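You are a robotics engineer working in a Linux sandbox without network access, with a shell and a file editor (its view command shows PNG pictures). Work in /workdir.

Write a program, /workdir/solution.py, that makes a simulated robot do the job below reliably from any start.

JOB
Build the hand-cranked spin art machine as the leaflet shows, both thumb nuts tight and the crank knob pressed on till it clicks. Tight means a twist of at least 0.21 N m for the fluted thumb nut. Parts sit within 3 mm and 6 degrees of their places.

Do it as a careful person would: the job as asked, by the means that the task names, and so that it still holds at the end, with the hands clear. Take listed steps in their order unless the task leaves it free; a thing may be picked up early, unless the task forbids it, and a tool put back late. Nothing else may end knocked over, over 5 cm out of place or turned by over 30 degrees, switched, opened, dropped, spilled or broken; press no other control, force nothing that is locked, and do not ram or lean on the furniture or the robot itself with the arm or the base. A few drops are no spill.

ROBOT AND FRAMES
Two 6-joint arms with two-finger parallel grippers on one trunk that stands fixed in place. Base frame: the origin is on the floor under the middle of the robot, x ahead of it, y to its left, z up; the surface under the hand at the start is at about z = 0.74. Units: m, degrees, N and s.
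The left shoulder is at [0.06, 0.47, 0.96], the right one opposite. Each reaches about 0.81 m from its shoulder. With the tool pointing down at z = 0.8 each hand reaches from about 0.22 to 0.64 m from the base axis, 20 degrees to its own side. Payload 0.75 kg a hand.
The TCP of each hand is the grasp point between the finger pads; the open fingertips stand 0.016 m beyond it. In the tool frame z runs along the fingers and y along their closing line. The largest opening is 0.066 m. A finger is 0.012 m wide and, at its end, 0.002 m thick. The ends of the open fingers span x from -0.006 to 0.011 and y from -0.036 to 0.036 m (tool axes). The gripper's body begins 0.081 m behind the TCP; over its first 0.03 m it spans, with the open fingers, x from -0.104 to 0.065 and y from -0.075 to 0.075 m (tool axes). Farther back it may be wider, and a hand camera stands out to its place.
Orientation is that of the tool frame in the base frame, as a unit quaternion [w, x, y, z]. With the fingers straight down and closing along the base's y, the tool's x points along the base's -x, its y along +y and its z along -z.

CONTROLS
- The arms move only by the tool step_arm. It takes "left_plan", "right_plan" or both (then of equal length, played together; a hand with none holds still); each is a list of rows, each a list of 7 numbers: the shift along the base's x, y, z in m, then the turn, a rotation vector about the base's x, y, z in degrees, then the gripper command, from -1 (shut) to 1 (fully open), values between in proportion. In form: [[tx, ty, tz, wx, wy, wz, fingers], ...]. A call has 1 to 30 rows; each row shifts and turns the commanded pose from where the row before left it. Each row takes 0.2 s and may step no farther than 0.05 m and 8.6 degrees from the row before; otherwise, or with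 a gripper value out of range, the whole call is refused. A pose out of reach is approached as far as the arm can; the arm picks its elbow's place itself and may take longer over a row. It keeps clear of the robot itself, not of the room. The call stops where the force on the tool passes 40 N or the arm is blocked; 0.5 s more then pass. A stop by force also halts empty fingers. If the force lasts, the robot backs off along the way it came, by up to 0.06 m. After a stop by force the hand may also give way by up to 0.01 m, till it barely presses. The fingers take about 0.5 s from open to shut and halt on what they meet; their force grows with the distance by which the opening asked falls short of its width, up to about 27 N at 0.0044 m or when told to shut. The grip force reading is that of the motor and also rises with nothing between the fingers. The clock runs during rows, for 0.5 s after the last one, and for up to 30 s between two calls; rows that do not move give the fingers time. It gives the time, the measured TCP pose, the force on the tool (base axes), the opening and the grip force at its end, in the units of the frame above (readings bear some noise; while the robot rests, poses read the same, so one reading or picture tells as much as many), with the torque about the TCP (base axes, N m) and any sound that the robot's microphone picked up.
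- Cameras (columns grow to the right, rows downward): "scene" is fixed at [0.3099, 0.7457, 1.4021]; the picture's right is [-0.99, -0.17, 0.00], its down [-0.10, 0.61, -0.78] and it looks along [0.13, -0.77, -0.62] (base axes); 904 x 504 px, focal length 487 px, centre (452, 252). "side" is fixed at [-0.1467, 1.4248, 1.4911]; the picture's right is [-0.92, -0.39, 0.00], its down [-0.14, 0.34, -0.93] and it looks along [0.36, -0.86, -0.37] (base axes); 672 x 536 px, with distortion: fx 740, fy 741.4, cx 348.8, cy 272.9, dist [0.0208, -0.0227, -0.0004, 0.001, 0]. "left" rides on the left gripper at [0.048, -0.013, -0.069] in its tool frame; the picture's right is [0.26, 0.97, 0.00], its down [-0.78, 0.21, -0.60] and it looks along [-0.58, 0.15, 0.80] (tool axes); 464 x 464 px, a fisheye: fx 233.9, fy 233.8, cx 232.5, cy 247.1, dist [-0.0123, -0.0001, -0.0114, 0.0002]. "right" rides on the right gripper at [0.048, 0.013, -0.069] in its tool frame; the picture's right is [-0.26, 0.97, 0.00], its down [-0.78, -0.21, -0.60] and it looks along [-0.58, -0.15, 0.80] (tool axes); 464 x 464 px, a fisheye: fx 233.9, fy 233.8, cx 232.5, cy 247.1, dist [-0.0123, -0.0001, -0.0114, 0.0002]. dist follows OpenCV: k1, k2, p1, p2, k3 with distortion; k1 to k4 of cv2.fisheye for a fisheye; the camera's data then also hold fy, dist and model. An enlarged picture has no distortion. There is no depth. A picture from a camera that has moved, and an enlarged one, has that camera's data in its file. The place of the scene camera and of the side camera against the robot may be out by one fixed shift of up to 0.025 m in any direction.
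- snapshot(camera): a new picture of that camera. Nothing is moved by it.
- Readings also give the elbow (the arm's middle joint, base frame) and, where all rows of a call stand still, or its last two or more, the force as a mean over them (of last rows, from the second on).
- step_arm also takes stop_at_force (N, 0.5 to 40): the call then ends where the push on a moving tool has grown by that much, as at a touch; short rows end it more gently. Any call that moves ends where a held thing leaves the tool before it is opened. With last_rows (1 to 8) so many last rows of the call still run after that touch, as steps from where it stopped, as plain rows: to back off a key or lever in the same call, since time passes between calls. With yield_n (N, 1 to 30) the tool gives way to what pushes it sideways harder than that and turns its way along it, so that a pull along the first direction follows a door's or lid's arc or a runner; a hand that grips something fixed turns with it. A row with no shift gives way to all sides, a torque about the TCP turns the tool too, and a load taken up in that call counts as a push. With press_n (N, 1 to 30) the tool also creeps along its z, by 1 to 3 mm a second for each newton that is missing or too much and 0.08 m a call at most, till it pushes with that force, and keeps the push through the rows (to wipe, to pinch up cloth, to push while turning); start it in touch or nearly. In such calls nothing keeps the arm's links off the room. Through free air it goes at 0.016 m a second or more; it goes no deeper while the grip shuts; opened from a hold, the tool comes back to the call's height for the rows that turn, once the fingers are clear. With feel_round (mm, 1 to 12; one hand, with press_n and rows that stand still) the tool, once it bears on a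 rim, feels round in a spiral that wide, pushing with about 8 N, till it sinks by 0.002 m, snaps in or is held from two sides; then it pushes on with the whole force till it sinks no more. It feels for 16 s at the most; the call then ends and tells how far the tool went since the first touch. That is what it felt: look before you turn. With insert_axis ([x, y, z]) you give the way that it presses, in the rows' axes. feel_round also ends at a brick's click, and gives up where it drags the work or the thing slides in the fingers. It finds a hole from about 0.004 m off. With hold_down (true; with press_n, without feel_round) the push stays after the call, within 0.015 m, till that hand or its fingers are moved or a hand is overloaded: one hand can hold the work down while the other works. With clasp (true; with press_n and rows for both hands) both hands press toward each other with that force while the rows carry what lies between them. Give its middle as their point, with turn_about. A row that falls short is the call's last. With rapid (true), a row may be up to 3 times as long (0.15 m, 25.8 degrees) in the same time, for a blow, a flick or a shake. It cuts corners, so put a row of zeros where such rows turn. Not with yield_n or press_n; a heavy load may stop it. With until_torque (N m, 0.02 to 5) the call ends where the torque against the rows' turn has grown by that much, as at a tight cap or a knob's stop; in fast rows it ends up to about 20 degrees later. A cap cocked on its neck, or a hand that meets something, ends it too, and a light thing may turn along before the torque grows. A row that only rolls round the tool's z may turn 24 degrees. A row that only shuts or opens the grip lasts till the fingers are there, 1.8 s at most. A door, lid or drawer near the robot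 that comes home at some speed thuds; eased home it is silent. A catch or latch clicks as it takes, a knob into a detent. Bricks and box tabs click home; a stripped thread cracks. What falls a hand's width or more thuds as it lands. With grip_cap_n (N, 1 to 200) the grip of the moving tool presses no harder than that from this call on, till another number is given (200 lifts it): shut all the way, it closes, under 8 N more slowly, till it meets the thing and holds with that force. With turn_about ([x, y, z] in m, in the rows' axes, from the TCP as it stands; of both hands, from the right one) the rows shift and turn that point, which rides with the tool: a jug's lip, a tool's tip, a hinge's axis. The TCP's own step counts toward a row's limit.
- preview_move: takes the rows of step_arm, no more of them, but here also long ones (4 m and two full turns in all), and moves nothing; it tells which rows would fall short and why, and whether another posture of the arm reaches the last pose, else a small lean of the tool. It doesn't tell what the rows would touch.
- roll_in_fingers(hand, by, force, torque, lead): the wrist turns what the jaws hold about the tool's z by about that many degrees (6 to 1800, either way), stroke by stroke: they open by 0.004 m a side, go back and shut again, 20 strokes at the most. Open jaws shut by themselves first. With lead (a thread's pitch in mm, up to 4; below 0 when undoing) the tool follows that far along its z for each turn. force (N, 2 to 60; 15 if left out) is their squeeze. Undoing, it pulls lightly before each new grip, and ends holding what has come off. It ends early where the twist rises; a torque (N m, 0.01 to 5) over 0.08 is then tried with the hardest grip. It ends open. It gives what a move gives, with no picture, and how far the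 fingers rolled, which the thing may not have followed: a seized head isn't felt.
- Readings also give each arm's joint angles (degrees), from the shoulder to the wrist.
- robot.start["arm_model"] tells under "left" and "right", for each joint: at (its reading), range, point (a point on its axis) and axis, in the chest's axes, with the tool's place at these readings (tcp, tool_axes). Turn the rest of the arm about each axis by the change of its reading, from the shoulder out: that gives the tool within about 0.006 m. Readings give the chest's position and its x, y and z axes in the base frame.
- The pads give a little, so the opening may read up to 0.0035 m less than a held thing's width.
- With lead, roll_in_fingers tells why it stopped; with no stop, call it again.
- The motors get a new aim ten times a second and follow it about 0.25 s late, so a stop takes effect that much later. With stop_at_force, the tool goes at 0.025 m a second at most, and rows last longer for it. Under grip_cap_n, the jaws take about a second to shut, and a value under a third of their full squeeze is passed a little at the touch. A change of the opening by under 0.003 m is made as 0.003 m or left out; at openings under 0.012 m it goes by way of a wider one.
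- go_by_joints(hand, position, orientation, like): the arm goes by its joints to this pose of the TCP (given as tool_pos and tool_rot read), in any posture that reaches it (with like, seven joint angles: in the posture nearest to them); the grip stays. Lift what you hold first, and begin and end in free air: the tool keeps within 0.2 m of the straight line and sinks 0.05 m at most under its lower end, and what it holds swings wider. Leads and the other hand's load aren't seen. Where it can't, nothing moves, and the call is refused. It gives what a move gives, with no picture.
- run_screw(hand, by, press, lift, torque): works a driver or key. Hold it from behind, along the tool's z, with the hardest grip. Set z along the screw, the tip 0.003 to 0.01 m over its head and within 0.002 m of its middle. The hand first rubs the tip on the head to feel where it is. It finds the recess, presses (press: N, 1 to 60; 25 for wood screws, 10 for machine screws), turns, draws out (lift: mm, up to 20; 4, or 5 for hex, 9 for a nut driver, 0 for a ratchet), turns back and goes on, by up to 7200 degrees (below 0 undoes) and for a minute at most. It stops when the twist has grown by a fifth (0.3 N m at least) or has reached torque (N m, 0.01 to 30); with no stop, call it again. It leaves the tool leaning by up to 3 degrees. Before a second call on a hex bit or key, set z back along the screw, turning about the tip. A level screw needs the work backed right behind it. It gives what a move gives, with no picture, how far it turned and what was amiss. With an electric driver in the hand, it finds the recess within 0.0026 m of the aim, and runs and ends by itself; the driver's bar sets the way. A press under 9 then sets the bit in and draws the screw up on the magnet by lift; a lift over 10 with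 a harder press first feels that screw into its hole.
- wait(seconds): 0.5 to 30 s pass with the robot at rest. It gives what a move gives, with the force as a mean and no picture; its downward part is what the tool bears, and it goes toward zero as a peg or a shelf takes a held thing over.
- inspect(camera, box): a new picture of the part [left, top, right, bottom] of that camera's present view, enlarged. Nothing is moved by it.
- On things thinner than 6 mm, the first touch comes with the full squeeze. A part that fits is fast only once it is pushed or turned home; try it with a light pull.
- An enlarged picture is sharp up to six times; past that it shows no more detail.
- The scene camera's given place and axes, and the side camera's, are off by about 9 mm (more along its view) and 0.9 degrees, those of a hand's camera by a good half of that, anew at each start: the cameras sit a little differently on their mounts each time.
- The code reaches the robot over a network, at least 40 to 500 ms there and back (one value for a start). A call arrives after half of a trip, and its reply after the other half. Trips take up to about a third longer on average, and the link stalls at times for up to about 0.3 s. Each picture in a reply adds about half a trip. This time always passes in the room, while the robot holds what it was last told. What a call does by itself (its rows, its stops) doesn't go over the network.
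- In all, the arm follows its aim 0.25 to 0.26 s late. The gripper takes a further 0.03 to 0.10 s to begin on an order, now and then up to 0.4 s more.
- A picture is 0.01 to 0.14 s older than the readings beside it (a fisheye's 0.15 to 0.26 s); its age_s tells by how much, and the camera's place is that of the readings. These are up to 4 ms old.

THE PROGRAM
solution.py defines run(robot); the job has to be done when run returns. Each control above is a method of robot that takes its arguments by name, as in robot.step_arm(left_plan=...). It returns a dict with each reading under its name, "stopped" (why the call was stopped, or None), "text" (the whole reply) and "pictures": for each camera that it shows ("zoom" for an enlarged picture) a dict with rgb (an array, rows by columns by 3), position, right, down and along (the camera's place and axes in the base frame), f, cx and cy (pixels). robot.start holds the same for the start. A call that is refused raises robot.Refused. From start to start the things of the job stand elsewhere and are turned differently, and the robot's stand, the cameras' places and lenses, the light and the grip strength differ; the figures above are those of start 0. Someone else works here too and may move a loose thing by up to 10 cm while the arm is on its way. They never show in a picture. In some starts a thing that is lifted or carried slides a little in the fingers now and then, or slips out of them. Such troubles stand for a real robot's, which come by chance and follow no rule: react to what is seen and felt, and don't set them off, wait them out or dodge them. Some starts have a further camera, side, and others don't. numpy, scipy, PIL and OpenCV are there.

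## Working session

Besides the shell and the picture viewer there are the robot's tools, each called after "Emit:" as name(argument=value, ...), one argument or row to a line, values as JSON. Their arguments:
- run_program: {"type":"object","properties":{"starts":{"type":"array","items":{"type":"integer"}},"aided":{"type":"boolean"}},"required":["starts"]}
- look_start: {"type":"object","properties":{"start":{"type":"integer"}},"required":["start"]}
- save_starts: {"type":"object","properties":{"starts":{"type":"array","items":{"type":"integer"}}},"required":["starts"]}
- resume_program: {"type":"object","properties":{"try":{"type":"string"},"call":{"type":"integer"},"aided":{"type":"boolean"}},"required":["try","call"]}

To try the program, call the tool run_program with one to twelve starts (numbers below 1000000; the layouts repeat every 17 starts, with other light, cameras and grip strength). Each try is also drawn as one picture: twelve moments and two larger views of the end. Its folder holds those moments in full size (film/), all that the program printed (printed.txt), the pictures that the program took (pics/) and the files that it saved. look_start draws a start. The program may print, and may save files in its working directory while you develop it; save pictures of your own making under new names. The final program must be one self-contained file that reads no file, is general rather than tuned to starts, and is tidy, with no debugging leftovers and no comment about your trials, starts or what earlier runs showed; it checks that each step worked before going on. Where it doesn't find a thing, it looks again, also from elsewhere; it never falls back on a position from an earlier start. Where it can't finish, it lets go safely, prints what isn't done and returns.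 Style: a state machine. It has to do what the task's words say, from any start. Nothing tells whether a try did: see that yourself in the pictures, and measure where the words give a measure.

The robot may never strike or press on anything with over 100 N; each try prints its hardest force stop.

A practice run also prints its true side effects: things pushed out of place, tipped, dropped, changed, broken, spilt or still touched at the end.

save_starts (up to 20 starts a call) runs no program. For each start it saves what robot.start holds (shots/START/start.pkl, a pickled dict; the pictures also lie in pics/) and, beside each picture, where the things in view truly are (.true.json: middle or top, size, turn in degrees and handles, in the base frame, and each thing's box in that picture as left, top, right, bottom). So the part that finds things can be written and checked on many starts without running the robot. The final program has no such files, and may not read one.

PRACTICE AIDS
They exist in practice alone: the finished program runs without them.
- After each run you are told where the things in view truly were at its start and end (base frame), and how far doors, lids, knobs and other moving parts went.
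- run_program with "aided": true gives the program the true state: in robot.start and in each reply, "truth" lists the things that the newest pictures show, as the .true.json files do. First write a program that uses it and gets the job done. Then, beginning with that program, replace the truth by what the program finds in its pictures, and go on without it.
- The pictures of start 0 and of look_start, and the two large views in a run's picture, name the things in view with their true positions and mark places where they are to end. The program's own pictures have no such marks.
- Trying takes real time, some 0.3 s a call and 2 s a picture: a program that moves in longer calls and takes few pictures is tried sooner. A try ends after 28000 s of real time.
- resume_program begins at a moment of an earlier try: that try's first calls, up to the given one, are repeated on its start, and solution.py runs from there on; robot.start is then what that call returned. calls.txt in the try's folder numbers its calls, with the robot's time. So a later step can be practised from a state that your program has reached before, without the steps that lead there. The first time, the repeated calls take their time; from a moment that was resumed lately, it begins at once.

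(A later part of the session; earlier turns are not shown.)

```bash
cd /workdir; sed -n 331,640p src/l_task.py
```

```text
        self.spin, height = 0.0, self.step.entries[0] / 1e3 if self.move.spot is None else 0.0
        self.travel(self.arm, within_reach(self.arm, self.hand_over_goal(height + 0.012)))
        return self.insert if self.move.spot is None else self.set_down

    @property
    def offset(self):
        """The twist that takes the held part from its goal to where it is."""
        return difference(self.arm.hand @ inv(self.arm.grasp), self.goal)

    def sink(self, height, pace=0.005, free=False):
        """Lowers the part in one go till its foot is so high over its goal."""
        self.arm.line(self.hand_over_goal(height), pace, free=free)

    def feed(self, height, sway=0.0015, twist=0.0, patience=9, clear=np.inf, stride=0.002):
        """Lowers the part in small steps, so that it presses lightly at most. Where it is held up, it is worked
        sideways and to and fro. Above the height `clear` it touches nothing. Tells whether it got down."""
        arm, bias, stalls, lowest = self.arm, np.zeros(2), 0, self.offset[2]
        lever = np.clip(arm.held.shape.radius, 0.04, 0.16)
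        while self.offset[2] > height + 0.001 and stalls < patience:
            level = max(self.offset[2] - stride, height) - 0.0005 * min(stalls, 4)
            search = max(stalls - 2, 0)
            aside = bias + sway * min(search / 2, 1.5) * np.array([np.cos(2.4 * search), np.sin(2.4 * search)])
            turn = np.radians(twist) * min(stalls, 4) / 4 * (-1) ** stalls
            arm.nudge(twisted(self.goal, np.r_[aside, level, 0, 0, turn]) @ arm.grasp, inv(arm.grasp)[:3, 3], lever,
                      free=level > clear)
            stalls = stalls + 1 if self.offset[2] > lowest - 0.0008 else 0
            lowest = min(lowest, self.offset[2]) if stalls == 0 else lowest
            bias = np.clip(bias - 0.6 * self.offset[:2], -0.002, 0.002) if stalls in (1, 2) else bias * 0.7
        return self.offset[2] <= height + 0.001

    def set_down(self):
        self.arm.rest()
        self.look_at_hold()
        self.sink(0.005)
        self.feed(0.0, 0.0, patience=2, clear=0.002)
        return self.release

    def line_up(self, entry):
        """Looks at the part and its seat, and brings the part's mouth right over its guide."""
        arm, world = self.arm, self.world
        arm.rest()
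        guide = apply(self.goal, np.outer((0, entry), UP))
        views = self.look_at_hold(guide)
        if arm.held.score < GOOD_FIT and self.count("unclear") <= 2:
            raise Setback(f"it is unclear how the {arm.held.kind} is held")
        world.observe(arm, views, self.landmarks())
        for height in (entry + 0.008, entry + 0.004):
            if self.offset[2] > height + 0.0015:
                self.sink(height, 0.004, free=True)
        self.centre(min(self.offset[2], entry + 0.004), free=True)

    def centre(self, height, free=False):
        arm = self.arm
        arm.home_in(self.hand_over_goal(height), inv(arm.grasp)[:3, 3], 0.0009, np.clip(arm.held.shape.radius, 0.04, 0.16), 3,
                    free=free)

    def ease(self):
        """Frees a part that is held up on its guide: lifts it a little, sets it straight and turns a gear's teeth on."""
        height = self.offset[2] + 0.003
        self.sink(height)
        self.arm.rest()
        self.look_at_hold()
        if "gear" in self.step.kind:
            self.spin += np.sign(self.arm.rolled) * HALF_TOOTH / self.count("spin") ** 0.5
        self.sink(height)
        self.centre(height)

    def insert(self):
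        step = self.step
        for arm in self.world.arms.values():
            arm.clicked = False
        for entry in [entry / 1e3 for entry in step.entries]:
            self.line_up(entry)
            if step.kind == "nut":
                self.feed(entry - 0.003, patience=3, clear=entry)
                return self.tighten
            if not self.feed(max(entry - 0.006, 0.0), twist=4 * (step.kind in TURNS), clear=entry):
                raise Setback(f"the {step.kind} does not go on")
        low = 0.003 if step.kind == "knob" else 0.001
        for attempt in range(3):
            if attempt:
                self.ease()
            self.feed(low, 0.0005, patience=4, stride=0.002 if step.kind == "knob" else 0.004)
            if self.offset[2] < low + 0.0025:
                return self.release
        raise Setback(f"the {step.kind} does not go home")

    def hand_over(self):
        """The held part is taken to stay where it is."""
        arm = self.arm
        arm.own_things()
        self.world.add(arm.held, on_table(arm.held))
        arm.held = None

    def let_go(self):
        self.arm.grip(opening_for(self.move.grasp.width))
        self.rise()

    def release(self):
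        arm, part, goal = self.arm, self.arm.held, self.goal
        self.hand_over()
        self.let_go()
        if self.move.spot is not None:
            part.pose = goal
            self.hover(arm, part, self.move.grasp.held)
            return self.choose
        return self.press if part.kind == "knob" else self.check

    def tighten(self):
        """Screws the nut down stroke by stroke, briskly while it is high, till it takes the full twist."""
        arm, height, turned = self.arm, self.offset[2], 0.0
        start = shift(*(self.goal[:3, 3] - apply(arm.hand, ON_AXIS))[:2]) @ arm.hand
        self.hand_over()
        for _ in range(STROKES):
            before = arm.rolled
            brisk = height - (turned + ROLL_END - before) / 360 * PITCH > 0.0006
            try:
                arm.roll(ROLL_END - before, 23.9 if brisk else 8, until_torque=0.2)
            except Stopped:
                self.tight = self.grips() and self.twist_home()
            turned += arm.rolled - before
            if self.tight or not self.grips():
                break
            arm.grip(opening_for(self.move.grasp.width))
            arm.take_aim()
            arm.roll(-FLUTE * ((arm.rolled + ROLL_END + 8) // FLUTE), 23.9)
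            lower = arm.joints_for(raised(start, -min(turned / 360 * PITCH, height)))
            arm.home_in(arm.hand_at(np.r_[lower[:5], arm.q[5]]), PAD, 0.001, tries=2, free=False)
            arm.grip(0)
        self.let_go()
        return self.check

    def twist_home(self):
        """Turns on a little at a time. Tells whether the nut has taken the full twist."""
        arm = self.arm
        for _ in range(14):
            arm.roll(1.2, 2)
            if arm.twist > FULL_TWIST:
                arm.rest(1.0)
                if arm.twist > LASTING_TWIST:
                    return True
        return False

    def press(self):
        """Pushes the knob down with the shut fingers, harder and harder till it clicks."""
        knob = self.move.part
        arm, touch = pressing(self.world, knob)
        arm.asked = OPEN
        self.travel(arm, within_reach(arm, raised(knob.pose @ touch, 0.03)))
        arm.rest()
        found, aside = self.measure(), np.zeros(2)
        if found.score < GOOD_FIT or np.linalg.norm(difference(found.pose, self.goal)[:2]) > 0.004:
            return self.check
        top = pose(knob.pose[:3, :3], found.pose[:3, 3]) @ touch
        arm.grip(0)
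        for height in (0.008, 0.003):
            arm.line(raised(top, height), 0.005)
        arm.home_in(raised(top, 0.003), (0, 0, TIP), 0.001, 0.03, 3)
        with contextlib.suppress(Stopped):
            for depth in np.arange(0.003, 0.06, 0.003):
                aside += 0.7 * arm.miss(top, (0, 0, TIP))[:2]
                arm.follow([arm.joints_for(shift(*aside, -depth) @ top)], free=False)
                if self.clicked or arm.force[2] > 36:
                    break
        self.rise(0.004, 0.002)
        self.rise(0.03)
        arm.grip(OPEN)
        return self.check

    def measure(self):
        """The part as one look finds it near its seat."""
        arm, world, part = self.arm, self.world, self.move.part
        part.pose = self.goal
        views = [arm.picture(), arm.close_up(self.round_pad(part, self.move.grasp.held))]
        world.observe(arm, views, self.landmarks())
        others, tries = [thing for thing in world.scene(arm) if thing is not part], []
        for height in np.arange(0, self.step.entries[0] / 1e3, 0.006):
            tries.append(Thing(part.kind, raised(self.goal, height)))
            tries[-1].score = fit_alone(views, arm.camera, tries[-1], others, spread([1, 1, 3], [2, 2, 10]), 5).overall
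            if tries[-1].score > GOOD_FIT + 0.15:
                break
        return max(tries, key=lambda thing: thing.score)

    def in_seat(self, found):
        off = difference(found.pose, self.goal)
        return found.score > GOOD_FIT and np.linalg.norm(off[:2]) < 0.003 and tilt(found.pose) < 4 \
            and abs(off[2]) < (0.003 if self.tight else 0.002)

    def check(self):
        """Looks whether the part is in its seat, if need be from other sides. If it isn't, it counts as loose again."""
        arm, world, part = self.arm, self.world, self.move.part
        arm.rest()
        world.settle()
        looks = [self.measure()]
        for heading in (-45, 0):
            if not self.in_seat(looks[-1]) and self.view(arm, part.middle, 0.17 + part.shape.radius, heading * SIDES[arm.side], 25):
                looks.append(self.measure())
        if part.kind == "knob" and self.in_seat(looks[-1]) and not self.clicked:
            self.trouble = "the knob does not click"
            return self.press if self.count("press") < 3 else self.give_up
        if not (self.in_seat(looks[-1]) or part.kind == "knob" and self.clicked) or part.kind == "nut" and not self.tight:
            found = max(looks, key=lambda thing: thing.score)
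            part.pose, part.doubted = found.pose, found.score < GOOD_FIT
            world.belief.tie(part, world.base, spread([1, 1, 1.5], [1, 1, 5]))
            raise Setback(f"the {part.kind} is not in its seat")
        part.pose = pose(rot_z(yaw(looks[-1].pose)), (*looks[-1].pose[:2, 3], self.goal[2, 3]))
        part.seat = inv(world.base.pose) @ part.pose
        world.settle()
        self.begin(self.done + 1)
        return self.choose

    def straighten(self):
        """The press on the knob may have turned the works. Brings the crank, then the cradle, in line with the base."""
        world = self.world
        for wheel, rider, handle, period in TURNING:
            wheel, rider, handle = map(world.first, (wheel, rider, handle))
            arm = self.nearer_arm(wheel.middle - (0, 0.03, 0))
            for heading in (-30, 10):
                if self.view(arm, rider.middle, 0.2, heading * SIDES[arm.side], 5):
                    world.observe(arm, [arm.picture()], [world.base, *map(world.first, LANDMARKS)])
                    if world.find_turn(arm, wheel, rider, range(-90, 90, 10)):
                        break
            askew = wrapped(yaw(wheel.pose) - yaw(world.base.pose), period)
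            if abs(askew) > 3.5 and self.count(wheel.kind) <= 3:
                self.turn(handle, -askew, wheel.pose[:3, 3], (wheel, rider))
                return self.straighten
        return self.finish

    def turn(self, handle, degrees, axis, riders):
        """Grips a seated part and swings it about an upright axis."""
        move = cheapest_move(Planner(self.world, handle, [swung(handle.pose, degrees, axis)]).direct())
        if move is not NO_MOVE:
            arm, opening = move.arm, opening_for(move.grasp.width)
            arm.asked = opening
            self.travel(arm, within_reach(arm, raised(handle.pose @ move.grasp.held, HOVER)))
            arm.rest()
            self.world.observe(arm, [arm.picture()], [self.world.base, *map(self.world.first, LANDMARKS)])
            self.reach_down(arm, handle, move.grasp.held)
            arm.grip(0)
            start = arm.hand
            arm.glide([swung(start, angle, axis) for angle in np.linspace(0, degrees, 12)], 0.004, free=False)
            arm.home_in(swung(start, degrees, axis), PAD, 0.001, tries=2, free=False)
            for thing in riders:
                thing.pose = swung(thing.pose, degrees, axis)
                thing.seat = inv(self.world.base.pose) @ thing.pose
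            arm.grip(opening)
            self.rise()

    # -- ends

    def recover(self):
        """Gets the hand free after a setback. A held part is tried again, and now and then taken anew."""
        arm, world = self.arm, self.world
        world.setbacks += 1
        if world.setbacks > PATIENCE or self.tries["search"] > 5:
            return self.give_up
        if arm and arm.held and self.grips():
            self.lift()
            return self.put_back if self.count("retry") % 3 == 0 or arm.held.score < GOOD_FIT else self.carry
        if arm and arm.held:
            arm.held.doubted = True
            world.fallen.add(arm.held.kind)
            self.hand_over()
        if arm:
            arm.grip(max(arm.asked, opening_for(arm.opening)))
            self.rise()
        return self.choose if self.surveyed else self.calibrate

    def put_back(self):
        if self.move.part.home is not None:
            self.move = self.move._replace(spot=self.move.part.home)
        return self.carry

    def give_up(self):
        """Tells what is not done, and sets down what is held."""
        left = [step.kind for step in STEPS[self.done:]] or ["lining up the crank and the cradle"]
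        print(f"Not done: {', '.join(left)} ({self.trouble})")
        arm = self.arm
        with contextlib.suppress(Setback, self.robot.Refused):
            if arm and arm.held and arm.held.home is not None:
                self.lift()
                self.put_back()
                self.carry()
                self.set_down()
        with contextlib.suppress(Setback, self.robot.Refused):
            if arm:
                if arm.held:
                    self.hand_over()
                arm.grip(max(arm.asked, opening_for(arm.opening)))
                self.rise()
        return self.finish

    def finish(self):
        for arm in 2 * list(self.world.arms.values()):
            with contextlib.suppress(Setback, self.robot.Refused):
                self.park(arm)


def run(robot):
    builder = Builder(robot)
    builder.run(builder.calibrate)
```

```bash
cd /workdir; cat src/k_plan.py
```

```text
from j_space import *


# ---------------------------------------------------------------- choosing grasps and places

ON_AXIS = np.array([-Arm.FINGER_FRAME[0, 3], 0, PAD[2]])
LINE_OF_SIGHT = unit([-0.048, 0, 0.081])
ANY_WAY, LENGTHWISE = range(0, 360, 15), (0, 180)
LEANS = (0, 4, 8, 14, 20, 24, 28, 31, 35, 40, 45, 55, 65, 75, 90, 105, 120)
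HOVER, TIGHT = 0.05, 6.0
# Where a part may be held (mm): x and the height of the finger tips, its width there, the headings, a cost.
HOLDS = {"bush": [(0, 1.5, 19.9, ANY_WAY, 0)],
         "pillar": [(0, 22, 18, ANY_WAY, 0)],
         "crank gear": [(0, 13, 21.7, ANY_WAY, 0)],
         "double gear": [(0, 19.5, 21.8, ANY_WAY, 0)],
         "spindle gear": [(0, 19.5, 21.9, ANY_WAY, 0)],
         "bridge": [(-3, 1.5, 45.2, LENGTHWISE, 0), (SPINDLE_X, 9.8, 28, ANY_WAY, 1.0)],
         "nut": [(0, 5, 30, ANY_WAY, 0)],
         "teal bottle": [(0, 65, 18.8, ANY_WAY, 0)],
         "pink bottle": [(0, 65, 18.8, ANY_WAY, 0)],
         "bowl": [(0, 7.7, 36.4, ANY_WAY, 0)],
         "cradle": [(0, 9, 57.4, LENGTHWISE, 0)],
         "canvas": [(0, 4, 49.6, LENGTHWISE, 0)],
         "ring": [(76.85, 5, 19.7, ANY_WAY, 0)],
         "crank arm": [(0, 3, 27.7, (-30, -15, 0, 15, 30, 150, 165, 180, 195, 210), 0), (CRANK_THROW, 12, 7.9, ANY_WAY, 2.0)],
         "knob": [(0, 6, 21.6, ANY_WAY, 0)]}
Grasps = collections.namedtuple("Grasps", "taken held width cost")


def opening_for(width):
    return np.minimum(width + 0.014, OPEN)


def some(grasps, chosen):
    return Grasps(*(column[chosen] for column in grasps))


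@functools.lru_cache(None)
def grasps_of(kind):
    """Hand poses in a part's frame. A flat-sided part can be taken aslant, and then lines up with the pads."""
    found = []
    for x, height, width, headings, cost in HOLDS[kind]:
        points, tips = hand_points(opening_for(width / 1e3))
        for lean in sorted({*LEANS, *(-lean for lean in LEANS)}):
            slant = np.radians(abs(lean))
            pad = ON_AXIS if kind == "nut" else PAD
            up = height / 1e3 + 0.004 * np.cos(slant) + 0.005 * np.sin(slant)
            for k, heading in enumerate(headings):
                middle = rot_z(heading) @ (0, x / 1e3, up) if kind == "ring" else np.array([x / 1e3, 0, up])
                grasp = pose(tool_rotation(heading, lean), middle) @ shift(*-pad)
                if k == 0 or kind in OBLONG:
                    free = SHAPES[kind].distance(apply(grasp, points[~tips])).min() > 0.003
                price = cost + min(abs(lean) / 60, 1) ** 2 + min(abs(lean) / 38, 1.3) ** 4 * (kind != "knob")
                if kind == "bridge":
                    price += abs(x * np.sin(np.radians(heading))) / 30
                for cant in (0, -4, 4, -8, 8)[:free * (5 if kind in ("cradle", "canvas") else 1)]:
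                    taken = pose(rot([np.radians(cant), 0, 0]), middle + abs(cant) * 2e-4 * UP) @ shift(*-middle) @ grasp
                    found.append((taken, grasp, width / 1e3, price + abs(cant) / 4))
    return Grasps(*(np.array(column) for column in zip(*found)))


def unfit(kind, grasps):
    """What speaks against seating a part with each grasp: a nut turns best upright, and a knob seen end on hides its mouth."""
    lean = np.degrees(np.arccos(np.clip(-grasps.held[:, 2, 2], -1, 1)))
    if kind == "nut":
        return np.where(lean < 9, lean / 2, np.inf)
    return 2.0 * (kind == "knob") * (grasps.held[:, 2, :3] @ LINE_OF_SIGHT < -0.94)


def strain(arm, hands, reach=MAX_REACH):
    """A cost for each hand pose: infinite where the arm can't take it, large where it is awkward."""
    q, out = arm.joints_for(hands), arm.reach(hands)
    length = np.linalg.norm(out, axis=1)
    possible = ((q > JOINT_LOW) & (q < JOINT_HIGH)).all(1) & (length < reach) \
        & (np.linalg.norm(out[:, :2], axis=1) > 0.14) & (hands[:, 2, 2] < -0.4)
    cost = 1 + hands[:, 2, 2] + 0.3 * np.clip((length - 0.565) / 0.03, 0, 2) ** 3 + 0.1 * (q[:, 5] / 120) ** 2 \
        + 0.3 * (q[:, 3] / 60) ** 2
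    return np.where(possible, cost, np.inf)


def rate(space, arm, places, grasps, widths, rise, reach=MAX_REACH):
    """The cost of each grasp at each place of the part, where the hand must also be able to rise."""
    hands = (np.array(places)[:, None] @ grasps).reshape(-1, 4, 4)
    widths = np.tile(widths, len(places))
    cost = strain(arm, hands, reach) + strain(arm, raised(hands, rise), FULL_REACH)
    for width in np.unique(widths):
        rows = np.flatnonzero(np.isfinite(cost) & (widths == width))
        _, first, same = np.unique(np.rint(hands[rows, :3].reshape(-1, 12) * 2e3), axis=0, return_index=True, return_inverse=True)
        if len(rows):
            cost[rows] += space.crowding(hands[rows[first]], opening_for(width))[same.ravel()]
    return cost.reshape(len(places), len(grasps))


# One arm takes a part with one grasp and brings it to one of its seats, or else to a spot on the table.
Move = collections.namedtuple("Move", "cost arm part grasp seat spot")
NO_MOVE = Move(np.inf, *[None] * 5)


def cheapest_move(moves):
    return min([NO_MOVE, *moves], key=lambda move: move.cost)


class Planner:
    """Finds the cheapest move of a part toward its seats, over which it must be able to rise so far."""

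    DETOUR = 2.0

    def __init__(self, world, part, seats=(), seat_costs=0.0, rise=HOVER, ignored=None):
        grasps = grasps_of(part.kind)
        whim = 0.3 * min(world.setbacks, 6) * np.random.default_rng(world.setbacks).random(len(grasps.cost))
        self.world, self.part, self.grasps = world, part, grasps._replace(cost=grasps.cost + whim)
        self.space, self.arms = Space(world, part, ignored), list(world.arms.values())
        self.puts = {arm: 1.5 * rate(self.space, arm, seats, grasps.held, grasps.width, rise) + unfit(part.kind, grasps)
                     + np.reshape(seat_costs, (-1, 1)) for arm in self.arms if len(seats)}

    def taking(self, arm, places, extra, count):
        """For places where the part rests alike: the cost of each grasp on top of its extra, for so many cheap ones."""
        _, across, along = (places[0] @ self.grasps.held)[:, 2, :3].T
        price = np.where((np.abs(across) < 0.3) & (along < -0.4), self.grasps.cost + extra, np.inf)
        chosen, cost = cheapest(price + 2 * along, count), np.full((len(places), len(price)), np.inf)
        grasps = some(self.grasps, chosen)
        cost[:, chosen] = rate(self.space, arm, places, grasps.taken, grasps.width, HOVER, FULL_REACH) + price[chosen]
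        return cost

    def picks(self):
        costs = {}
        for arm in self.arms:
            turn = np.abs(arm.joints_for(raised(self.part.pose @ self.grasps.taken, HOVER)) - arm.q).max(1)
            costs[arm] = self.taking(arm, [self.part.pose], np.minimum(turn / 100, 0.4), len(turn))[0]
        return {arm: cost for arm, cost in costs.items() if np.isfinite(cost).any()}

    @property
    def trouble(self):
        """The cost of the easiest grasp."""
        return min([np.inf, *(cost.min() for cost in self.picks.values())])

    def direct(self):
        for arm, cost in self.picks.items():
            total = cost + self.puts[arm]
            seat, g = np.unravel_index(np.argmin(total), total.shape)
            yield Move(total[seat, g], arm, self.part, some(self.grasps, g), seat, None)

    def best(self):
        moves = list(self.direct())
        if self.picks and cheapest_move(moves).cost > min(puts.min() for puts in self.puts.values()) + self.DETOUR + 0.5:
            for spots in self.spots():
                onward = np.min([self.taking(arm, spots, self.puts[arm].min(0), 150).min(1) for arm in self.arms], 0)
                moves += self.detours(spots, onward)
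        return cheapest_move(moves)

    def aside(self, point, distance):
        """The cheapest move that takes the part well away from a point, to where it is easily had."""
        moves = []
        for spots in self.spots(point, distance):
            moves += self.detours(spots, np.min([self.taking(arm, spots, 0, 50).min(1) for arm in self.arms], 0))
        return cheapest_move(moves)

    def detours(self, spots, onward):
        """For each arm the best move to one of the spots, with the cost of the way onward from there."""
        for arm, cost in self.picks.items() if np.isfinite(onward).any() else ():
            far = np.linalg.norm(spots[:, :2, 3] - shoulder(arm.side)[:2], axis=1)
            near, grasps = cheapest(onward + 5 * np.maximum(far - 0.5, 0), 80), some(self.grasps, cheapest(cost))
            total = cost[cheapest(cost)] + rate(self.space, arm, spots[near], grasps.held, grasps.width, HOVER) + onward[near, None]
            spot, g = np.unravel_index(np.argmin(total), total.shape)
            yield Move(total[spot, g] + self.DETOUR, arm, self.part, some(grasps, g), None, spots[near][spot])

    def spots(self, shunned=UP, distance=0.0):
        """Poses of the part on the table, clear of all else and near to both arms: upright, then lying as it does."""
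        part, base = self.part, self.world.base.pose[:2, 3]
        grid = np.mgrid[-0.17:0.26:0.03, -0.45:0.46:0.03].reshape(2, -1).T + base
        grid = grid[np.linalg.norm(grid - shunned[:2], axis=1) > distance]
        outline = part.shape.points[::len(part.shape.points) // 150 + 1]
        lying = pose(part.pose[:3, :3], (0, 0, -(part.shape.points @ part.pose[2, :3]).min()))
        for rest, count in ((np.eye(4), 400 if part.kind in OBLONG else 50), (lying, 1000))[:2 if tilt(lying) > 20 else 1]:
            spots = np.array([pose(rot_z(angle), (*place, TABLE_Z)) @ rest for place in grid
                              for angle in (ANY_WAY if count > 50 else (0,))])
            shadows = shift(z=TABLE_Z + 0.023) @ np.diag([1, 1, 0, 1]) @ spots
            nearest = (spots[:, 0, :3] @ outline.T).min(1) + spots[:, 0, 3]
            spots = spots[(self.space.intrusion(shadows, outline, WIDE).max(1) < 0) & (nearest > max(base[0] - 0.2, 0.22))]
            far = np.max([np.linalg.norm(spots[:, :2, 3] - shoulder(side)[:2], axis=1) for side in SIDES], 0)
            if len(spots):
                yield spots[np.argsort(far + np.random.default_rng(len(spots)).uniform(0, 0.15, len(spots)))[:count]]


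def cheapest(costs, count=100):
    return np.isfinite(costs) & (costs <= np.sort(costs)[:count][-1])


def plan(world, parts, seats, seat_costs, rise):
    """The best next move toward seating one of the parts. That may be to take a neighbour out of the way."""
    best = cheapest_move(Planner(world, part, seats, seat_costs, rise).best() for part in parts)
    for part in parts if best.cost > TIGHT else ():
        for other in world.certain:
            gap = np.linalg.norm(other.middle - part.middle) - other.shape.radius - part.shape.radius
            if other is not part and other.kind in KIT and other.seat is None and gap < 0.08:
                cost = Planner(world, part, seats, seat_costs, rise, other).best().cost
                if cost + Planner.DETOUR < best.cost:
                    aside = Planner(world, other).aside(part.middle, 0.15 + other.shape.radius)
                    best = cheapest_move([best, aside._replace(cost=aside.cost + cost)])
    return best


def clearing(world):
    """A move that takes a loose part out of a corner which the bowl and the bottles are about to make."""
    later = copy.copy(world)
    later.things = world.things + [Thing(kind, world.base.pose @ shift(*np.array(at) / 1e3)) for kind, at in (
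        ("teal bottle", (-STUD_X, HOLDER_Y, PLATE_TOP)), ("pink bottle", (-STUD_X, -HOLDER_Y, PLATE_TOP)),
        ("bowl", (SPINDLE_X, 0, BRIDGE_TOP)), ("ring", (SPINDLE_X, 0, BRIDGE_TOP + RING_FOOT)))]
    tower = later.things[-1].middle
    for kind in ("knob", "crank arm", "canvas", "cradle"):
        for part in world.loose(kind):
            if np.linalg.norm((part.middle - tower)[:2]) < 0.25:
                now = Planner(world, part)
                if Planner(later, part).trouble > max(now.trouble + 1, 2.5):
                    yield now.aside(tower, 0.25)


def towing(world, bridge):
    """For a bridge out of reach: an arm, a pose with the shut fingers in the crank's hole, and how far to pull."""
    space = Space(world, bridge)
    outline = bridge.shape.points * (1, 1, 0) + 0.007 * UP
    pulls = np.arange(0.01, 0.15, 0.01)
    free = space.intrusion(np.array([bridge.pose @ shift(x=pull) for pull in pulls]), outline[outline[:, 0] > 0.17], FAIR).max(1) < 0
    pull = pulls[np.logical_and.accumulate(free)].max(initial=0.03)
    hooks = np.array([pose(tool_rotation(heading, lean), (CRANK_X / 1e3, 0, 0.0025 + lean * 6e-5)) @ shift(-PAD[0], 0, -TIP)
                      for heading in ANY_WAY for lean in range(-32, 33, 4)])
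    offers = [(rate(space, arm, [bridge.pose, bridge.pose @ shift(x=pull)], hooks, np.full(len(hooks), -0.014), HOVER).sum(0), arm)
              for arm in world.arms.values()]
    costs, arm = min(offers, key=lambda offer: offer[0].min())
    return (arm, hooks[np.argmin(costs)], pull) if np.isfinite(costs.min()) else None


def pressing(world, knob):
    """An arm and a pose in the knob's frame in which its shut finger tips stand on the knob."""
    space = Space(world, knob)
    touches = np.array([pose(tool_rotation(heading, lean), (0, 0, KNOB_TOP / 1e3 + 0.005 * np.sin(np.radians(abs(lean)))))
                        @ shift(-PAD[0], 0, -TIP) for heading in ANY_WAY for lean in range(-32, 33, 4)])
    offers = [(rate(space, arm, [knob.pose], touches, np.full(len(touches), -0.014), HOVER)[0] + 20 * (1 + touches[:, 2, 2]), arm)
              for arm in world.arms.values()]
    costs, arm = min(offers, key=lambda offer: offer[0].min())
    if np.isinf(costs.min()):
        raise Setback("the knob can't be reached")
    return arm, touches[np.argmin(costs)]


def viewpoint(space, arm, point, distance, heading, lean=0):
    """The free hand pose nearest to this heading and lean from which the camera looks at the point."""
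    ways = np.mgrid[-90:91:15, 0:51:5].reshape(2, -1).T
    behind = unit([-0.08, 0, 1]) * distance + arm.mount[:3, 3]
    hands = np.array([pose(tool_rotation(heading + turn, slant), point) @ shift(*-behind) for turn, slant in ways])
    cost = np.isinf(strain(arm, hands) + space.crowding(hands, OPEN)) * 1e9 + (ways[:, 0] / 2) ** 2 + (ways[:, 1] - lean) ** 2
    return hands[np.argmin(cost)] if cost.min() < 1e9 else None
```

```bash
cd /workdir; cat src/h_find.py src/i_world.py
```

```text
from g_arm import *


# ---------------------------------------------------------------- finding parts in a picture

KEY_COLOURS = {"bush": "brass", "pillar": "steel", "crank gear": "orange", "double gear": "green",
               "spindle gear": "yellow", "bridge": "white", "nut": "black", "teal bottle": "teal",
               "pink bottle": "pink", "bowl": "blue", "cradle": "purple", "canvas": "white", "ring": "red",
               "crank arm": "orange", "knob": "black"}
OBLONG = ("bridge", "cradle", "canvas", "crank arm")
REVERSIBLE = ("bush", "pillar", "canvas")
PILLAR_MOUTH = Shape([Solid("black", Cone(40, 41, 6.3))])


def resting_poses(kind):
    """The ways in which a part can lie on a level surface, upright first."""
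    points = SHAPES[kind].outline(UP, 0.002)[:, :3]
    centre = points.mean(0) * [1, 0, 1]
    turns = [rot([np.radians(angle), 0, 0]) for angle in range(360)]
    heights = np.array([-((points - centre) @ R[2]).min() for R in turns])
    lowest = heights <= ndimage.minimum_filter1d(heights, 25, mode="wrap")
    last = 90 if kind in REVERSIBLE else 270 if kind == "crank arm" else 180
    return [pose(turns[k], -turns[k] @ centre + heights[k] * UP) for k in range(last + 1) if lowest[k] or k == 0]


RESTS = {kind: resting_poses(kind) for kind in KEY_COLOURS}


class Scan:
    """The patches of colour in a view that the known things do not explain."""

    def __init__(self, view, camera, things):
        self.view, self.camera, self.things = view, camera, things
        self.eye, size = camera[:3, 3], tuple(int(n) for n in view.size)
        grid = np.stack(np.meshgrid(*(np.arange(0.5, n, 2) for n in size)), -1)
        rays = self.rays(grid.reshape(-1, 2))
        depth, colour, _, owner = cast(things, self.eye, rays)
        furniture = np.array([thing.kind not in KEY_COLOURS and thing.kind != "base" for thing in things] + [False])
        blind = furniture[owner] | (depth > 0.6) | ~view.shows(grid.reshape(-1, 2), 4)
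        self.depth, self.colour, blind = (cv2.resize(np.float32(x).reshape(grid.shape[:2]), size, interpolation=cv2.INTER_NEAREST)
                                          for x in (depth, colour, blind))
        self.usable = ~grown(blind > 0, 3)
        self.hue, self.sat, self.value = hue_sat_value(cv2.GaussianBlur(view.rgb, (0, 0), 0.6))

    def rays(self, pixels):
        return self.view.rays(pixels) @ self.camera[:3, :3].T

    def ground(self, pixel, height):
        ray = self.rays(np.array([pixel]))[0]
        return self.eye + ray * (height - self.eye[2]) / min(ray[2], -0.05)

    def shown(self, *colours):
        return np.isin(self.colour, [COLOURS.index(colour) for colour in colours])

    def backdrop(self, window, grounds=("table", "slate")):
        """The brightness of the ground round each pixel."""
        level = np.zeros_like(self.value)
        for ground in grounds:
            known = self.shown(ground) & self.usable & (self.sat < 0.3)
            nearest = ndimage.distance_transform_edt(~known[::2, ::2], return_distances=False, return_indices=True)
            filled = np.uint8(np.clip(self.value[::2, ::2][tuple(nearest)], 0, 255))
            smooth = cv2.resize(cv2.medianBlur(filled, window), self.value.shape[::-1])
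            level = np.where(self.shown("slate") | (ground == "table"), smooth, level)
        return level

    def mask(self, colour):
        if colour in HUES:
            mask, alike = likeness(colour, self.hue, self.sat) > 0.5, [colour, "orange" if colour == "brass" else colour]
        elif colour == "white":
            mask, alike = (self.value > 1.09 * self.backdrop(61)) & (self.sat < 0.2), ["white", "steel"]
        else:
            mask = (self.value < {"black": 0.55, "steel": 0.85}[colour] * self.backdrop(31)) & (self.sat < 0.35)
            alike = [c for c in COLOURS if c not in ("table", "slate")]
        return mask & self.usable & ~grown(self.shown(*alike), 2)

    def blobs(self, colour, join=1):
        """The pixels of each patch of a colour."""
        mask = self.mask(colour)
        labels, _ = ndimage.label(grown(mask, join))
        labels *= mask
        brightness = self.value / (self.backdrop(31, ("table",)) + 1)
        for k, box in enumerate(ndimage.find_objects(labels)):
            pixels = np.argwhere(labels[box] == k + 1)[:, ::-1] + [box[1].start, box[0].start]
            dull = np.median(brightness[pixels[:, 1], pixels[:, 0]]) < 0.92
            if len(pixels) >= 12 and (dull or colour != "brass"):
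                yield pixels

    def guesses(self, blob, shape, colour, rests, yaws):
        """Poses in which the shape covers the blob, each with its overlap, the best first."""
        centre = blob.mean(0)
        column, row = np.rint(centre).astype(int)
        behind = self.eye + self.rays(centre[None])[0] * self.depth[row, column]
        floor = behind[2] if TABLE_Z + 0.005 < behind[2] < TABLE_Z + 0.02 else TABLE_Z
        across = 2 * shape.radius * self.view.f[0] / np.linalg.norm(self.ground(centre, floor + shape.high[2]) - self.eye)
        slim = min(0.8 * (shape.high - shape.low)[0] / shape.radius, 1)
        if not 0.35 * slim * across < np.ptp(blob, axis=0).max() + 2 < 1.6 * across:
            return []
        stride = max(int(np.sqrt(np.prod(np.ptp(blob, axis=0) + 0.6 * across)) / 40), 1)
        low, high = np.maximum(blob.min(0) - int(0.3 * across), 0), np.minimum(blob.max(0) + int(0.3 * across), self.view.size)
        pixels = np.mgrid[low[0]:high[0]:stride, low[1]:high[1]:stride].reshape(2, -1).T
        pixels = pixels[self.usable[pixels[:, 1], pixels[:, 0]]]
        own = np.zeros(self.usable.shape, bool)
        own[blob[:, 1], blob[:, 0]] = True
        own, depth, rays = own[pixels[:, 1], pixels[:, 0]], self.depth[pixels[:, 1], pixels[:, 0]], self.rays(pixels)
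        found = []
        for rest in rests if own.sum() > 8 else ():
            for angle in np.arange(0, 360, 360 / yaws(rest)):
                thing = Thing(None, pose(rot_z(angle), (0, 0, floor)) @ rest, shape)
                height = thing.middle[2]
                thing.pose[:3, 3] += self.ground(centre, height) - thing.middle
                for _ in range(3):
                    far, colours, _, _ = cast([thing], self.eye, rays)
                    covers = (colours == COLOURS.index(colour)) & (far < depth + 0.002)
                    overlap = (covers & own).sum() / (covers | own).sum()
                    if not covers.any():
                        break
                    step = self.ground(pixels[own].mean(0), height) - self.ground(pixels[covers].mean(0), height)
                    thing.pose[:3, 3] += step
                    if overlap < 0.2 or np.linalg.norm(step) < 0.06 * shape.radius:
                        break
                found.append((overlap, thing.pose))
        return sorted(found, key=lambda guess: -guess[0])

    def candidates(self, kind, fallen):
        """For each patch that may be such a part: some distinct poses that explain it."""
        rests = RESTS[kind] if fallen else RESTS[kind][1:2] if kind == "knob" else RESTS[kind][:1]
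        searches = [(SHAPES[kind], KEY_COLOURS[kind], rests)]
        if kind == "pillar":
            searches = [(PILLAR_MOUTH, "black", rests[:1]), (SHAPES[kind], "steel", rests[1:])]

        def yaws(rest):
            return 1 if abs(rest[2, 2]) > 0.99 and kind not in OBLONG else 48 if kind == "bridge" else 16
        for shape, colour, rests in searches:
            for blob in self.blobs(colour) if rests else ():
                chosen = []
                guesses = self.guesses(blob, shape, colour, rests, yaws)
                for overlap, at in guesses:
                    distinct = all(np.linalg.norm(difference(at, other)[3:]) > 0.7 for other in chosen)
                    if overlap > max(0.35, 0.75 * guesses[0][0]) and distinct and len(chosen) < 3:
                        chosen.append(at)
                if chosen:
                    yield chosen

    def in_sight(self, thing):
        """The share of a thing that neither the picture's rim nor a known thing hides."""
        points = thing.points
        pixels = self.view.project(apply(inv(self.camera), points))
        column, row = np.clip(np.rint(pixels), 0, self.view.size - 1).astype(int).T
        before = np.linalg.norm(points - self.eye, axis=1) < self.depth[row, column] + 0.005
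        return np.mean(self.view.shows(pixels) & before)

    def stands_out(self, thing):
        """Whether a white thing is brighter than the table nearly all round."""
        rim = thing.points[thing.points[:, 2] > thing.middle[2] - 0.003]
        pixels = self.view.project(apply(inv(self.camera), rim))
        inside = np.zeros(self.usable.shape, np.uint8)
        cv2.fillConvexPoly(inside, cv2.convexHull(np.int32(np.rint(pixels))), 1)
        round_it = grown(inside, 7) & ~grown(inside, 3)
        level = np.median(self.value[inside > 0])
        return np.mean((self.value[round_it] < 0.95 * level) & (self.usable | self.shown("paper"))[round_it]) > 0.8

    def bases(self):
        """Poses of the base that pairs of teal and pink rings suggest."""
        height = TABLE_Z + HOLDER_TOP / 1e3 - 0.004
        teals, pinks = ([self.ground(blob.mean(0), height) for blob in self.blobs(colour) if len(blob) > 60]
                        for colour in ("teal", "pink"))
        for teal in teals:
            for pink in pinks:
                if abs(np.linalg.norm(teal - pink) * 1e3 - 2 * HOLDER_Y) < 20:
                    across = unit(teal - pink)
                    R = np.array([np.cross(across, UP), across, UP]).T
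                    yield pose(R, (*(teal + pink)[:2] / 2, TABLE_Z)) @ shift(x=STUD_X / 1e3)


def disc(radius):
    return np.uint8(np.hypot(*np.mgrid[-radius:radius + 1, -radius:radius + 1]) <= radius + 0.1)


def grown(mask, pixels):
    return cv2.dilate(np.uint8(mask), disc(pixels)) > 0
from h_find import *


# ---------------------------------------------------------------- what is known of the things on the table

KIT = {**dict.fromkeys(KEY_COLOURS, 1), "bush": 3, "pillar": 2, "nut": 2}
SMALL = ("bush", "pillar", "nut", "knob", "crank arm", "spindle gear")
LOPSIDED = ("bridge", "knob", "crank arm")
DECK = Shape([Solid(None, block(770, 833, 356, 1220))])
LEAFLET_STAND = Shape([Solid(None, block(0, 3, 480, 260, (0, 135)))])
TABLE_LOW, TABLE_HIGH = np.array([-0.25, -0.7]), np.array([0.5, 0.7])


def on_table(thing):
    """How far off a part may be that was found on the table."""
    wide = 3 + 50 * thing.shape.radius
    return spread([wide, wide, 0.3], [0.3, 0.3, {"nut": 15, "spindle gear": 10}.get(thing.kind, 4 if wide > 6 else 8)])


class World:
    def __init__(self, robot):
        self.belief = Belief()
        self.arms = {side: Arm(robot, side, self.belief) for side in SIDES}
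        self.things = [Thing("deck", shift(), DECK)]
        self.base = self.leaflet = None
        self.fallen, self.setbacks = set(), 0

    @property
    def certain(self):
        return [thing for thing in self.things if not thing.doubted]

    def scene(self, arm):
        return self.certain + arm.own_things()

    def first(self, kind):
        return next(thing for thing in self.things if thing.kind == kind)

    def loose(self, kind):
        return [thing for thing in self.things if thing.kind == kind and thing.seat is None and not thing.doubted]

    def missing(self):
        kinds = [thing.kind for thing in self.certain]
        kinds += [arm.held.kind for arm in self.arms.values() if arm.held]
        return [kind for kind, count in KIT.items() if kinds.count(kind) < count]

    def add(self, thing, root):
        self.things.append(thing)
        self.belief.reset(thing, root)

    def observe(self, arm, views, subjects):
        """Learns from a fit of the subjects and gives those that fit. What is seated rides with the base."""
        seen = self.belief.observe(arm, views, subjects, self.certain) if subjects else []
        for thing in self.things:
            if thing.seat is not None and thing in seen:
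                thing.seat = inv(self.base.pose) @ thing.pose
            elif thing.seat is not None:
                thing.pose = self.base.pose @ thing.seat
        return seen

    def look(self, arm):
        """Takes a picture, learns from the loose things in it and doubts those that it should show but doesn't."""
        view = arm.picture()
        near = [thing for thing in self.certain if thing.seat is None and view.shows(arm.pixels(thing.points)).mean() > 0.25
                and np.linalg.norm(thing.middle - arm.camera[:3, 3]) < 0.38 + thing.shape.radius]
        seen = self.observe(arm, [view], [thing for thing in near if thing is self.base])
        parts = [thing for thing in near if thing.kind in KIT]
        seen += self.observe(arm, [view], parts)
        for thing in parts:
            if thing not in seen:
                again = Thing(thing.kind, thing.pose)
                others = [other for other in self.scene(arm) if other is not thing]
                fit = fit_alone([view], arm.camera, again, others, on_table(thing))
                if fit.count[0] >= 20 and fit.overall > GOOD_FIT + 0.1:
                    thing.pose = again.pose
                    self.belief.reset(thing, on_table(thing) / 2)
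                thing.doubted = fit.count[0] >= 20 and fit.overall < GOOD_FIT - 0.1
        return seen

    def confirm(self, arm, part, points):
        """Takes a close look at these points of a loose part. Tells whether it is there, and learns how it lies."""
        views = [arm.view, arm.close_up(points)]
        others = [thing for thing in self.scene(arm) if thing is not part]
        if part.kind in LOPSIDED:
            about = part.middle if part.kind != "bridge" else part.pose[:3, 3]
            tries = [Thing(part.kind, swung(part.pose, angle, about)) for angle in (0, 180)]
            scores = [fit_alone(views, arm.camera, thing, others, on_table(thing)).overall for thing in tries]
            if scores[1] > max(scores[0] + 0.03, GOOD_FIT):
                part.pose, part.doubted = tries[1].pose, False
                self.belief.reset(part, on_table(part) / 2)
        near, far = Thing(part.kind, part.pose), Thing(part.kind, part.pose)
        stays = fit_alone(views, arm.camera, near, others, on_table(part) / 4).overall
        if fit_alone(views, arm.camera, far, others, on_table(part)).overall > max(stays + 0.05, GOOD_FIT):
            part.pose, part.doubted = far.pose, False
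            self.belief.reset(part, on_table(part) / 2)
        part.doubted = part.doubted or not self.observe(arm, views, [part])
        return not part.doubted

    def find_square(self, arm, gear):
        """Finds how the square end of a gear's shaft is turned. Tells whether that worked."""
        tries = [Thing("square", gear.pose @ pose(rot_z(angle)), SQUARES[gear.kind]) for angle in range(0, 90, 15)]
        view, others = arm.close_up(tries[0].points), [thing for thing in self.scene(arm) if thing is not gear]
        others.append(Thing(gear.kind, gear.pose, UNDER_SQUARES[gear.kind]))
        fit = max((fit_alone([view], arm.camera, thing, others, spread(1, [0.3, 0.3, 6])) for thing in tries),
                  key=lambda fit: fit.overall)
        gear.square, gear.square_score = yaw(inv(gear.pose) @ fit.subjects[0].pose), fit.overall
        return fit.overall > 0.45

    def find_turn(self, arm, wheel, rider, angles):
        """Finds how far a seated part has turned with what rides on it. Tells whether that worked."""
        view, axis, fits = arm.close_up(np.vstack([wheel.points, rider.points])), wheel.pose[:3, 3], []
        others = [thing for thing in self.scene(arm) if thing not in (wheel, rider)]
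        root = np.vstack([np.zeros((6, 6)), *(lever(thing.pose[:3, 3] - axis) @ spread(0.8, [0.3, 0.3, 6]) for thing in (wheel, rider))])
        for angle in angles:
            pair = [Thing(thing.kind, swung(thing.pose, angle, axis)) for thing in (wheel, rider)]
            fits.append(Fit([view], arm.camera, pair, pair + others, root, 5))
        best = max(fits, key=lambda fit: fit.overall)
        for thing, found in zip((wheel, rider), best.subjects) if best.overall > GOOD_FIT else ():
            thing.pose, thing.seat, thing.doubted = found.pose, inv(self.base.pose) @ found.pose, False
        return best.overall > GOOD_FIT

    def check_hold(self, arm, views):
        """Measures how the part sits in the fingers. Tells whether that worked."""
        hand, part, things = arm.hand, arm.held, self.scene(arm)
        axes = np.kron(np.eye(2), hand[:3, :3])
        axes[:3, 3:] = np.cross(hand[:3, :3].T, part.pose[:3, 3] - apply(hand, PAD)).T
        near, wide = axes @ spread([2, 0.7, 2], [1.5, 3, 2.5]), axes @ spread([4, 1, 4], [3, 9, 6])
        slides = [sign * 1.4 * wide[:, k] for k in (4, 0, 2) for sign in (-1, 1)]
        best, part.score = None, 0.0
        for root, slide in ((near, 0), (wide, 0), *((wide, slide) for slide in slides)):
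            again = Thing(part.kind, twisted(part.pose, np.zeros(6) + slide))
            score = fit_alone(views, arm.camera, again, [t for t in things if t is not part], root, 5).overall
            if score > part.score + 0.06:
                best, part.score = again, score
            if part.score > 0.8:
                break
        if part.score > GOOD_FIT:
            arm.grasp = inv(best.pose) @ hand
        return part.score > GOOD_FIT

    def settle(self):
        """After a touch the base may have shifted, and what is seated with it."""
        self.belief.loosen(self.base, spread([0.7, 0.7, 0], [0, 0, 0.2]))
        for thing in self.certain:
            if thing.seat is not None:
                self.belief.tie(thing, self.base, spread(0.5, [0.3, 0.3, 0.2 if thing.kind == "bridge" else 4]))

    def find_base(self, arm):
        view = arm.picture()
        root = np.hstack([np.vstack([spread(3, 2.5), np.zeros((6, 6))]),
                          np.vstack([np.zeros((6, 6)), spread([6, 6, 0.3], [0.1, 0.1, 3])])])
        for at in Scan(view, arm.camera, self.scene(arm)).bases():
            base = Thing("base", at)
            if Fit([view], arm.camera, [base], self.things + [base], root, 6, riders=arm.own_things()).overall > 0.6:
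                self.base = base
                self.add(base, spread([15, 15, 0.3], [0.1, 0.1, 3]))
                return bool(self.observe(arm, [view], [base]))
        return False

    def find_leaflet(self, arm):
        """The leaflet stands somewhere behind the base. It is in the way, and its drawings are not parts."""
        tries = [Thing("leaflet", pose(rot_z(-90), self.base.pose[:3, 3] + (0.235, y, 0))) for y in np.arange(-0.3, 0.31, 0.06)]
        fits = [fit_alone([arm.view], arm.camera, thing, self.scene(arm), spread([25, 25, 0.5], [0.5, 0.5, 5]), 5)
                for thing in tries]
        best = max(fits, key=lambda fit: fit.overall * (fit.count[0] > 80))
        if best.overall > 0.82 and best.count[0] > 80:
            self.leaflet = best.subjects[0]
            stand = Thing("stand", self.leaflet.pose, LEAFLET_STAND)
            self.things = [thing for thing in self.things if thing.kind not in KIT
                           or LEAFLET_STAND.distance(apply(inv(stand.pose), thing.middle[None]) * [1, 1, 0])[0] > 0]
            self.things += [self.leaflet, stand]

    def discover(self, arm, kinds):
        """Searches the newest picture for parts of these kinds, the large ones first. Gives those found."""
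        if {"nut", "knob", "pillar"} & set(kinds):
            kinds = {"nut", "knob", "pillar", *kinds}
        found, close_ups = [], []
        for small in (False, True):
            group = [kind for kind in KIT if kind in kinds and (kind in SMALL) == small]
            scan = Scan(arm.view, arm.camera, self.scene(arm)) if group else None
            offers = [self.examine(arm, scan, kind, guesses, close_ups)
                      for kind in group for guesses in scan.candidates(kind, kind in self.fallen)]
            for thing in sorted(filter(None, offers), key=lambda thing: -thing.score):
                rivals = [other for other in self.certain if overlapping(thing, other)]
                if all(other.kind in KIT and other.seat is None and other.score < thing.score - 0.1 for other in rivals):
                    self.things = [other for other in self.things if other not in rivals]
                    self.add(thing, on_table(thing))
                    found.append(thing)
        if found:
            self.observe(arm, [arm.view, *close_ups], found)
        missing = self.missing()
        self.things = [thing for thing in self.things if not thing.doubted or thing.kind in missing]
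        return found

    def examine(self, arm, scan, kind, guesses, close_ups):
        """The best of some guesses as a thing, if its edges are where they should be."""
        things, offers = self.scene(arm), []
        for at in guesses:
            thing = Thing(kind, at)
            place = (thing.middle - self.base.pose[:3, 3])[:2]
            if scan.in_sight(thing) < 0.75 or (place < TABLE_LOW).any() or (place > TABLE_HIGH).any():
                continue
            thing.score = fit_alone([arm.view], arm.camera, thing, things, on_table(thing)).overall
            if kind in SMALL and thing.score > 0.5:
                inside = apply(inv(arm.camera), thing.points)
                if not any(view.shows(view.project(inside)).all() for view in close_ups):
                    close_ups.append(arm.close_up(thing.points))
                view = max(close_ups, key=lambda view: view.shows(view.project(inside)).mean())
                thing.score = fit_alone([view], arm.camera, thing, things, on_table(thing) / 2).overall
            if thing.score > 0.82 and scan.stands_out(thing) if KEY_COLOURS[kind] == "white" else thing.score > GOOD_FIT:
                offers.append(thing)
        return max(offers, key=lambda thing: thing.score, default=None)


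def overlapping(a, b):
    if np.linalg.norm(a.middle - b.middle) > a.shape.radius + b.shape.radius:
        return False
    return any(np.mean(one.shape.distance(apply(inv(one.pose), other.points)) < -0.001) > 0.08
               or one.shape.distance(apply(inv(one.pose), other.middle[None]))[0] < -0.001 for one, other in ((a, b), (b, a))) \
        or np.linalg.norm(a.middle - b.middle) < 0.008 + 0.3 * min(a.shape.radius, b.shape.radius) * (a.kind == b.kind)
```

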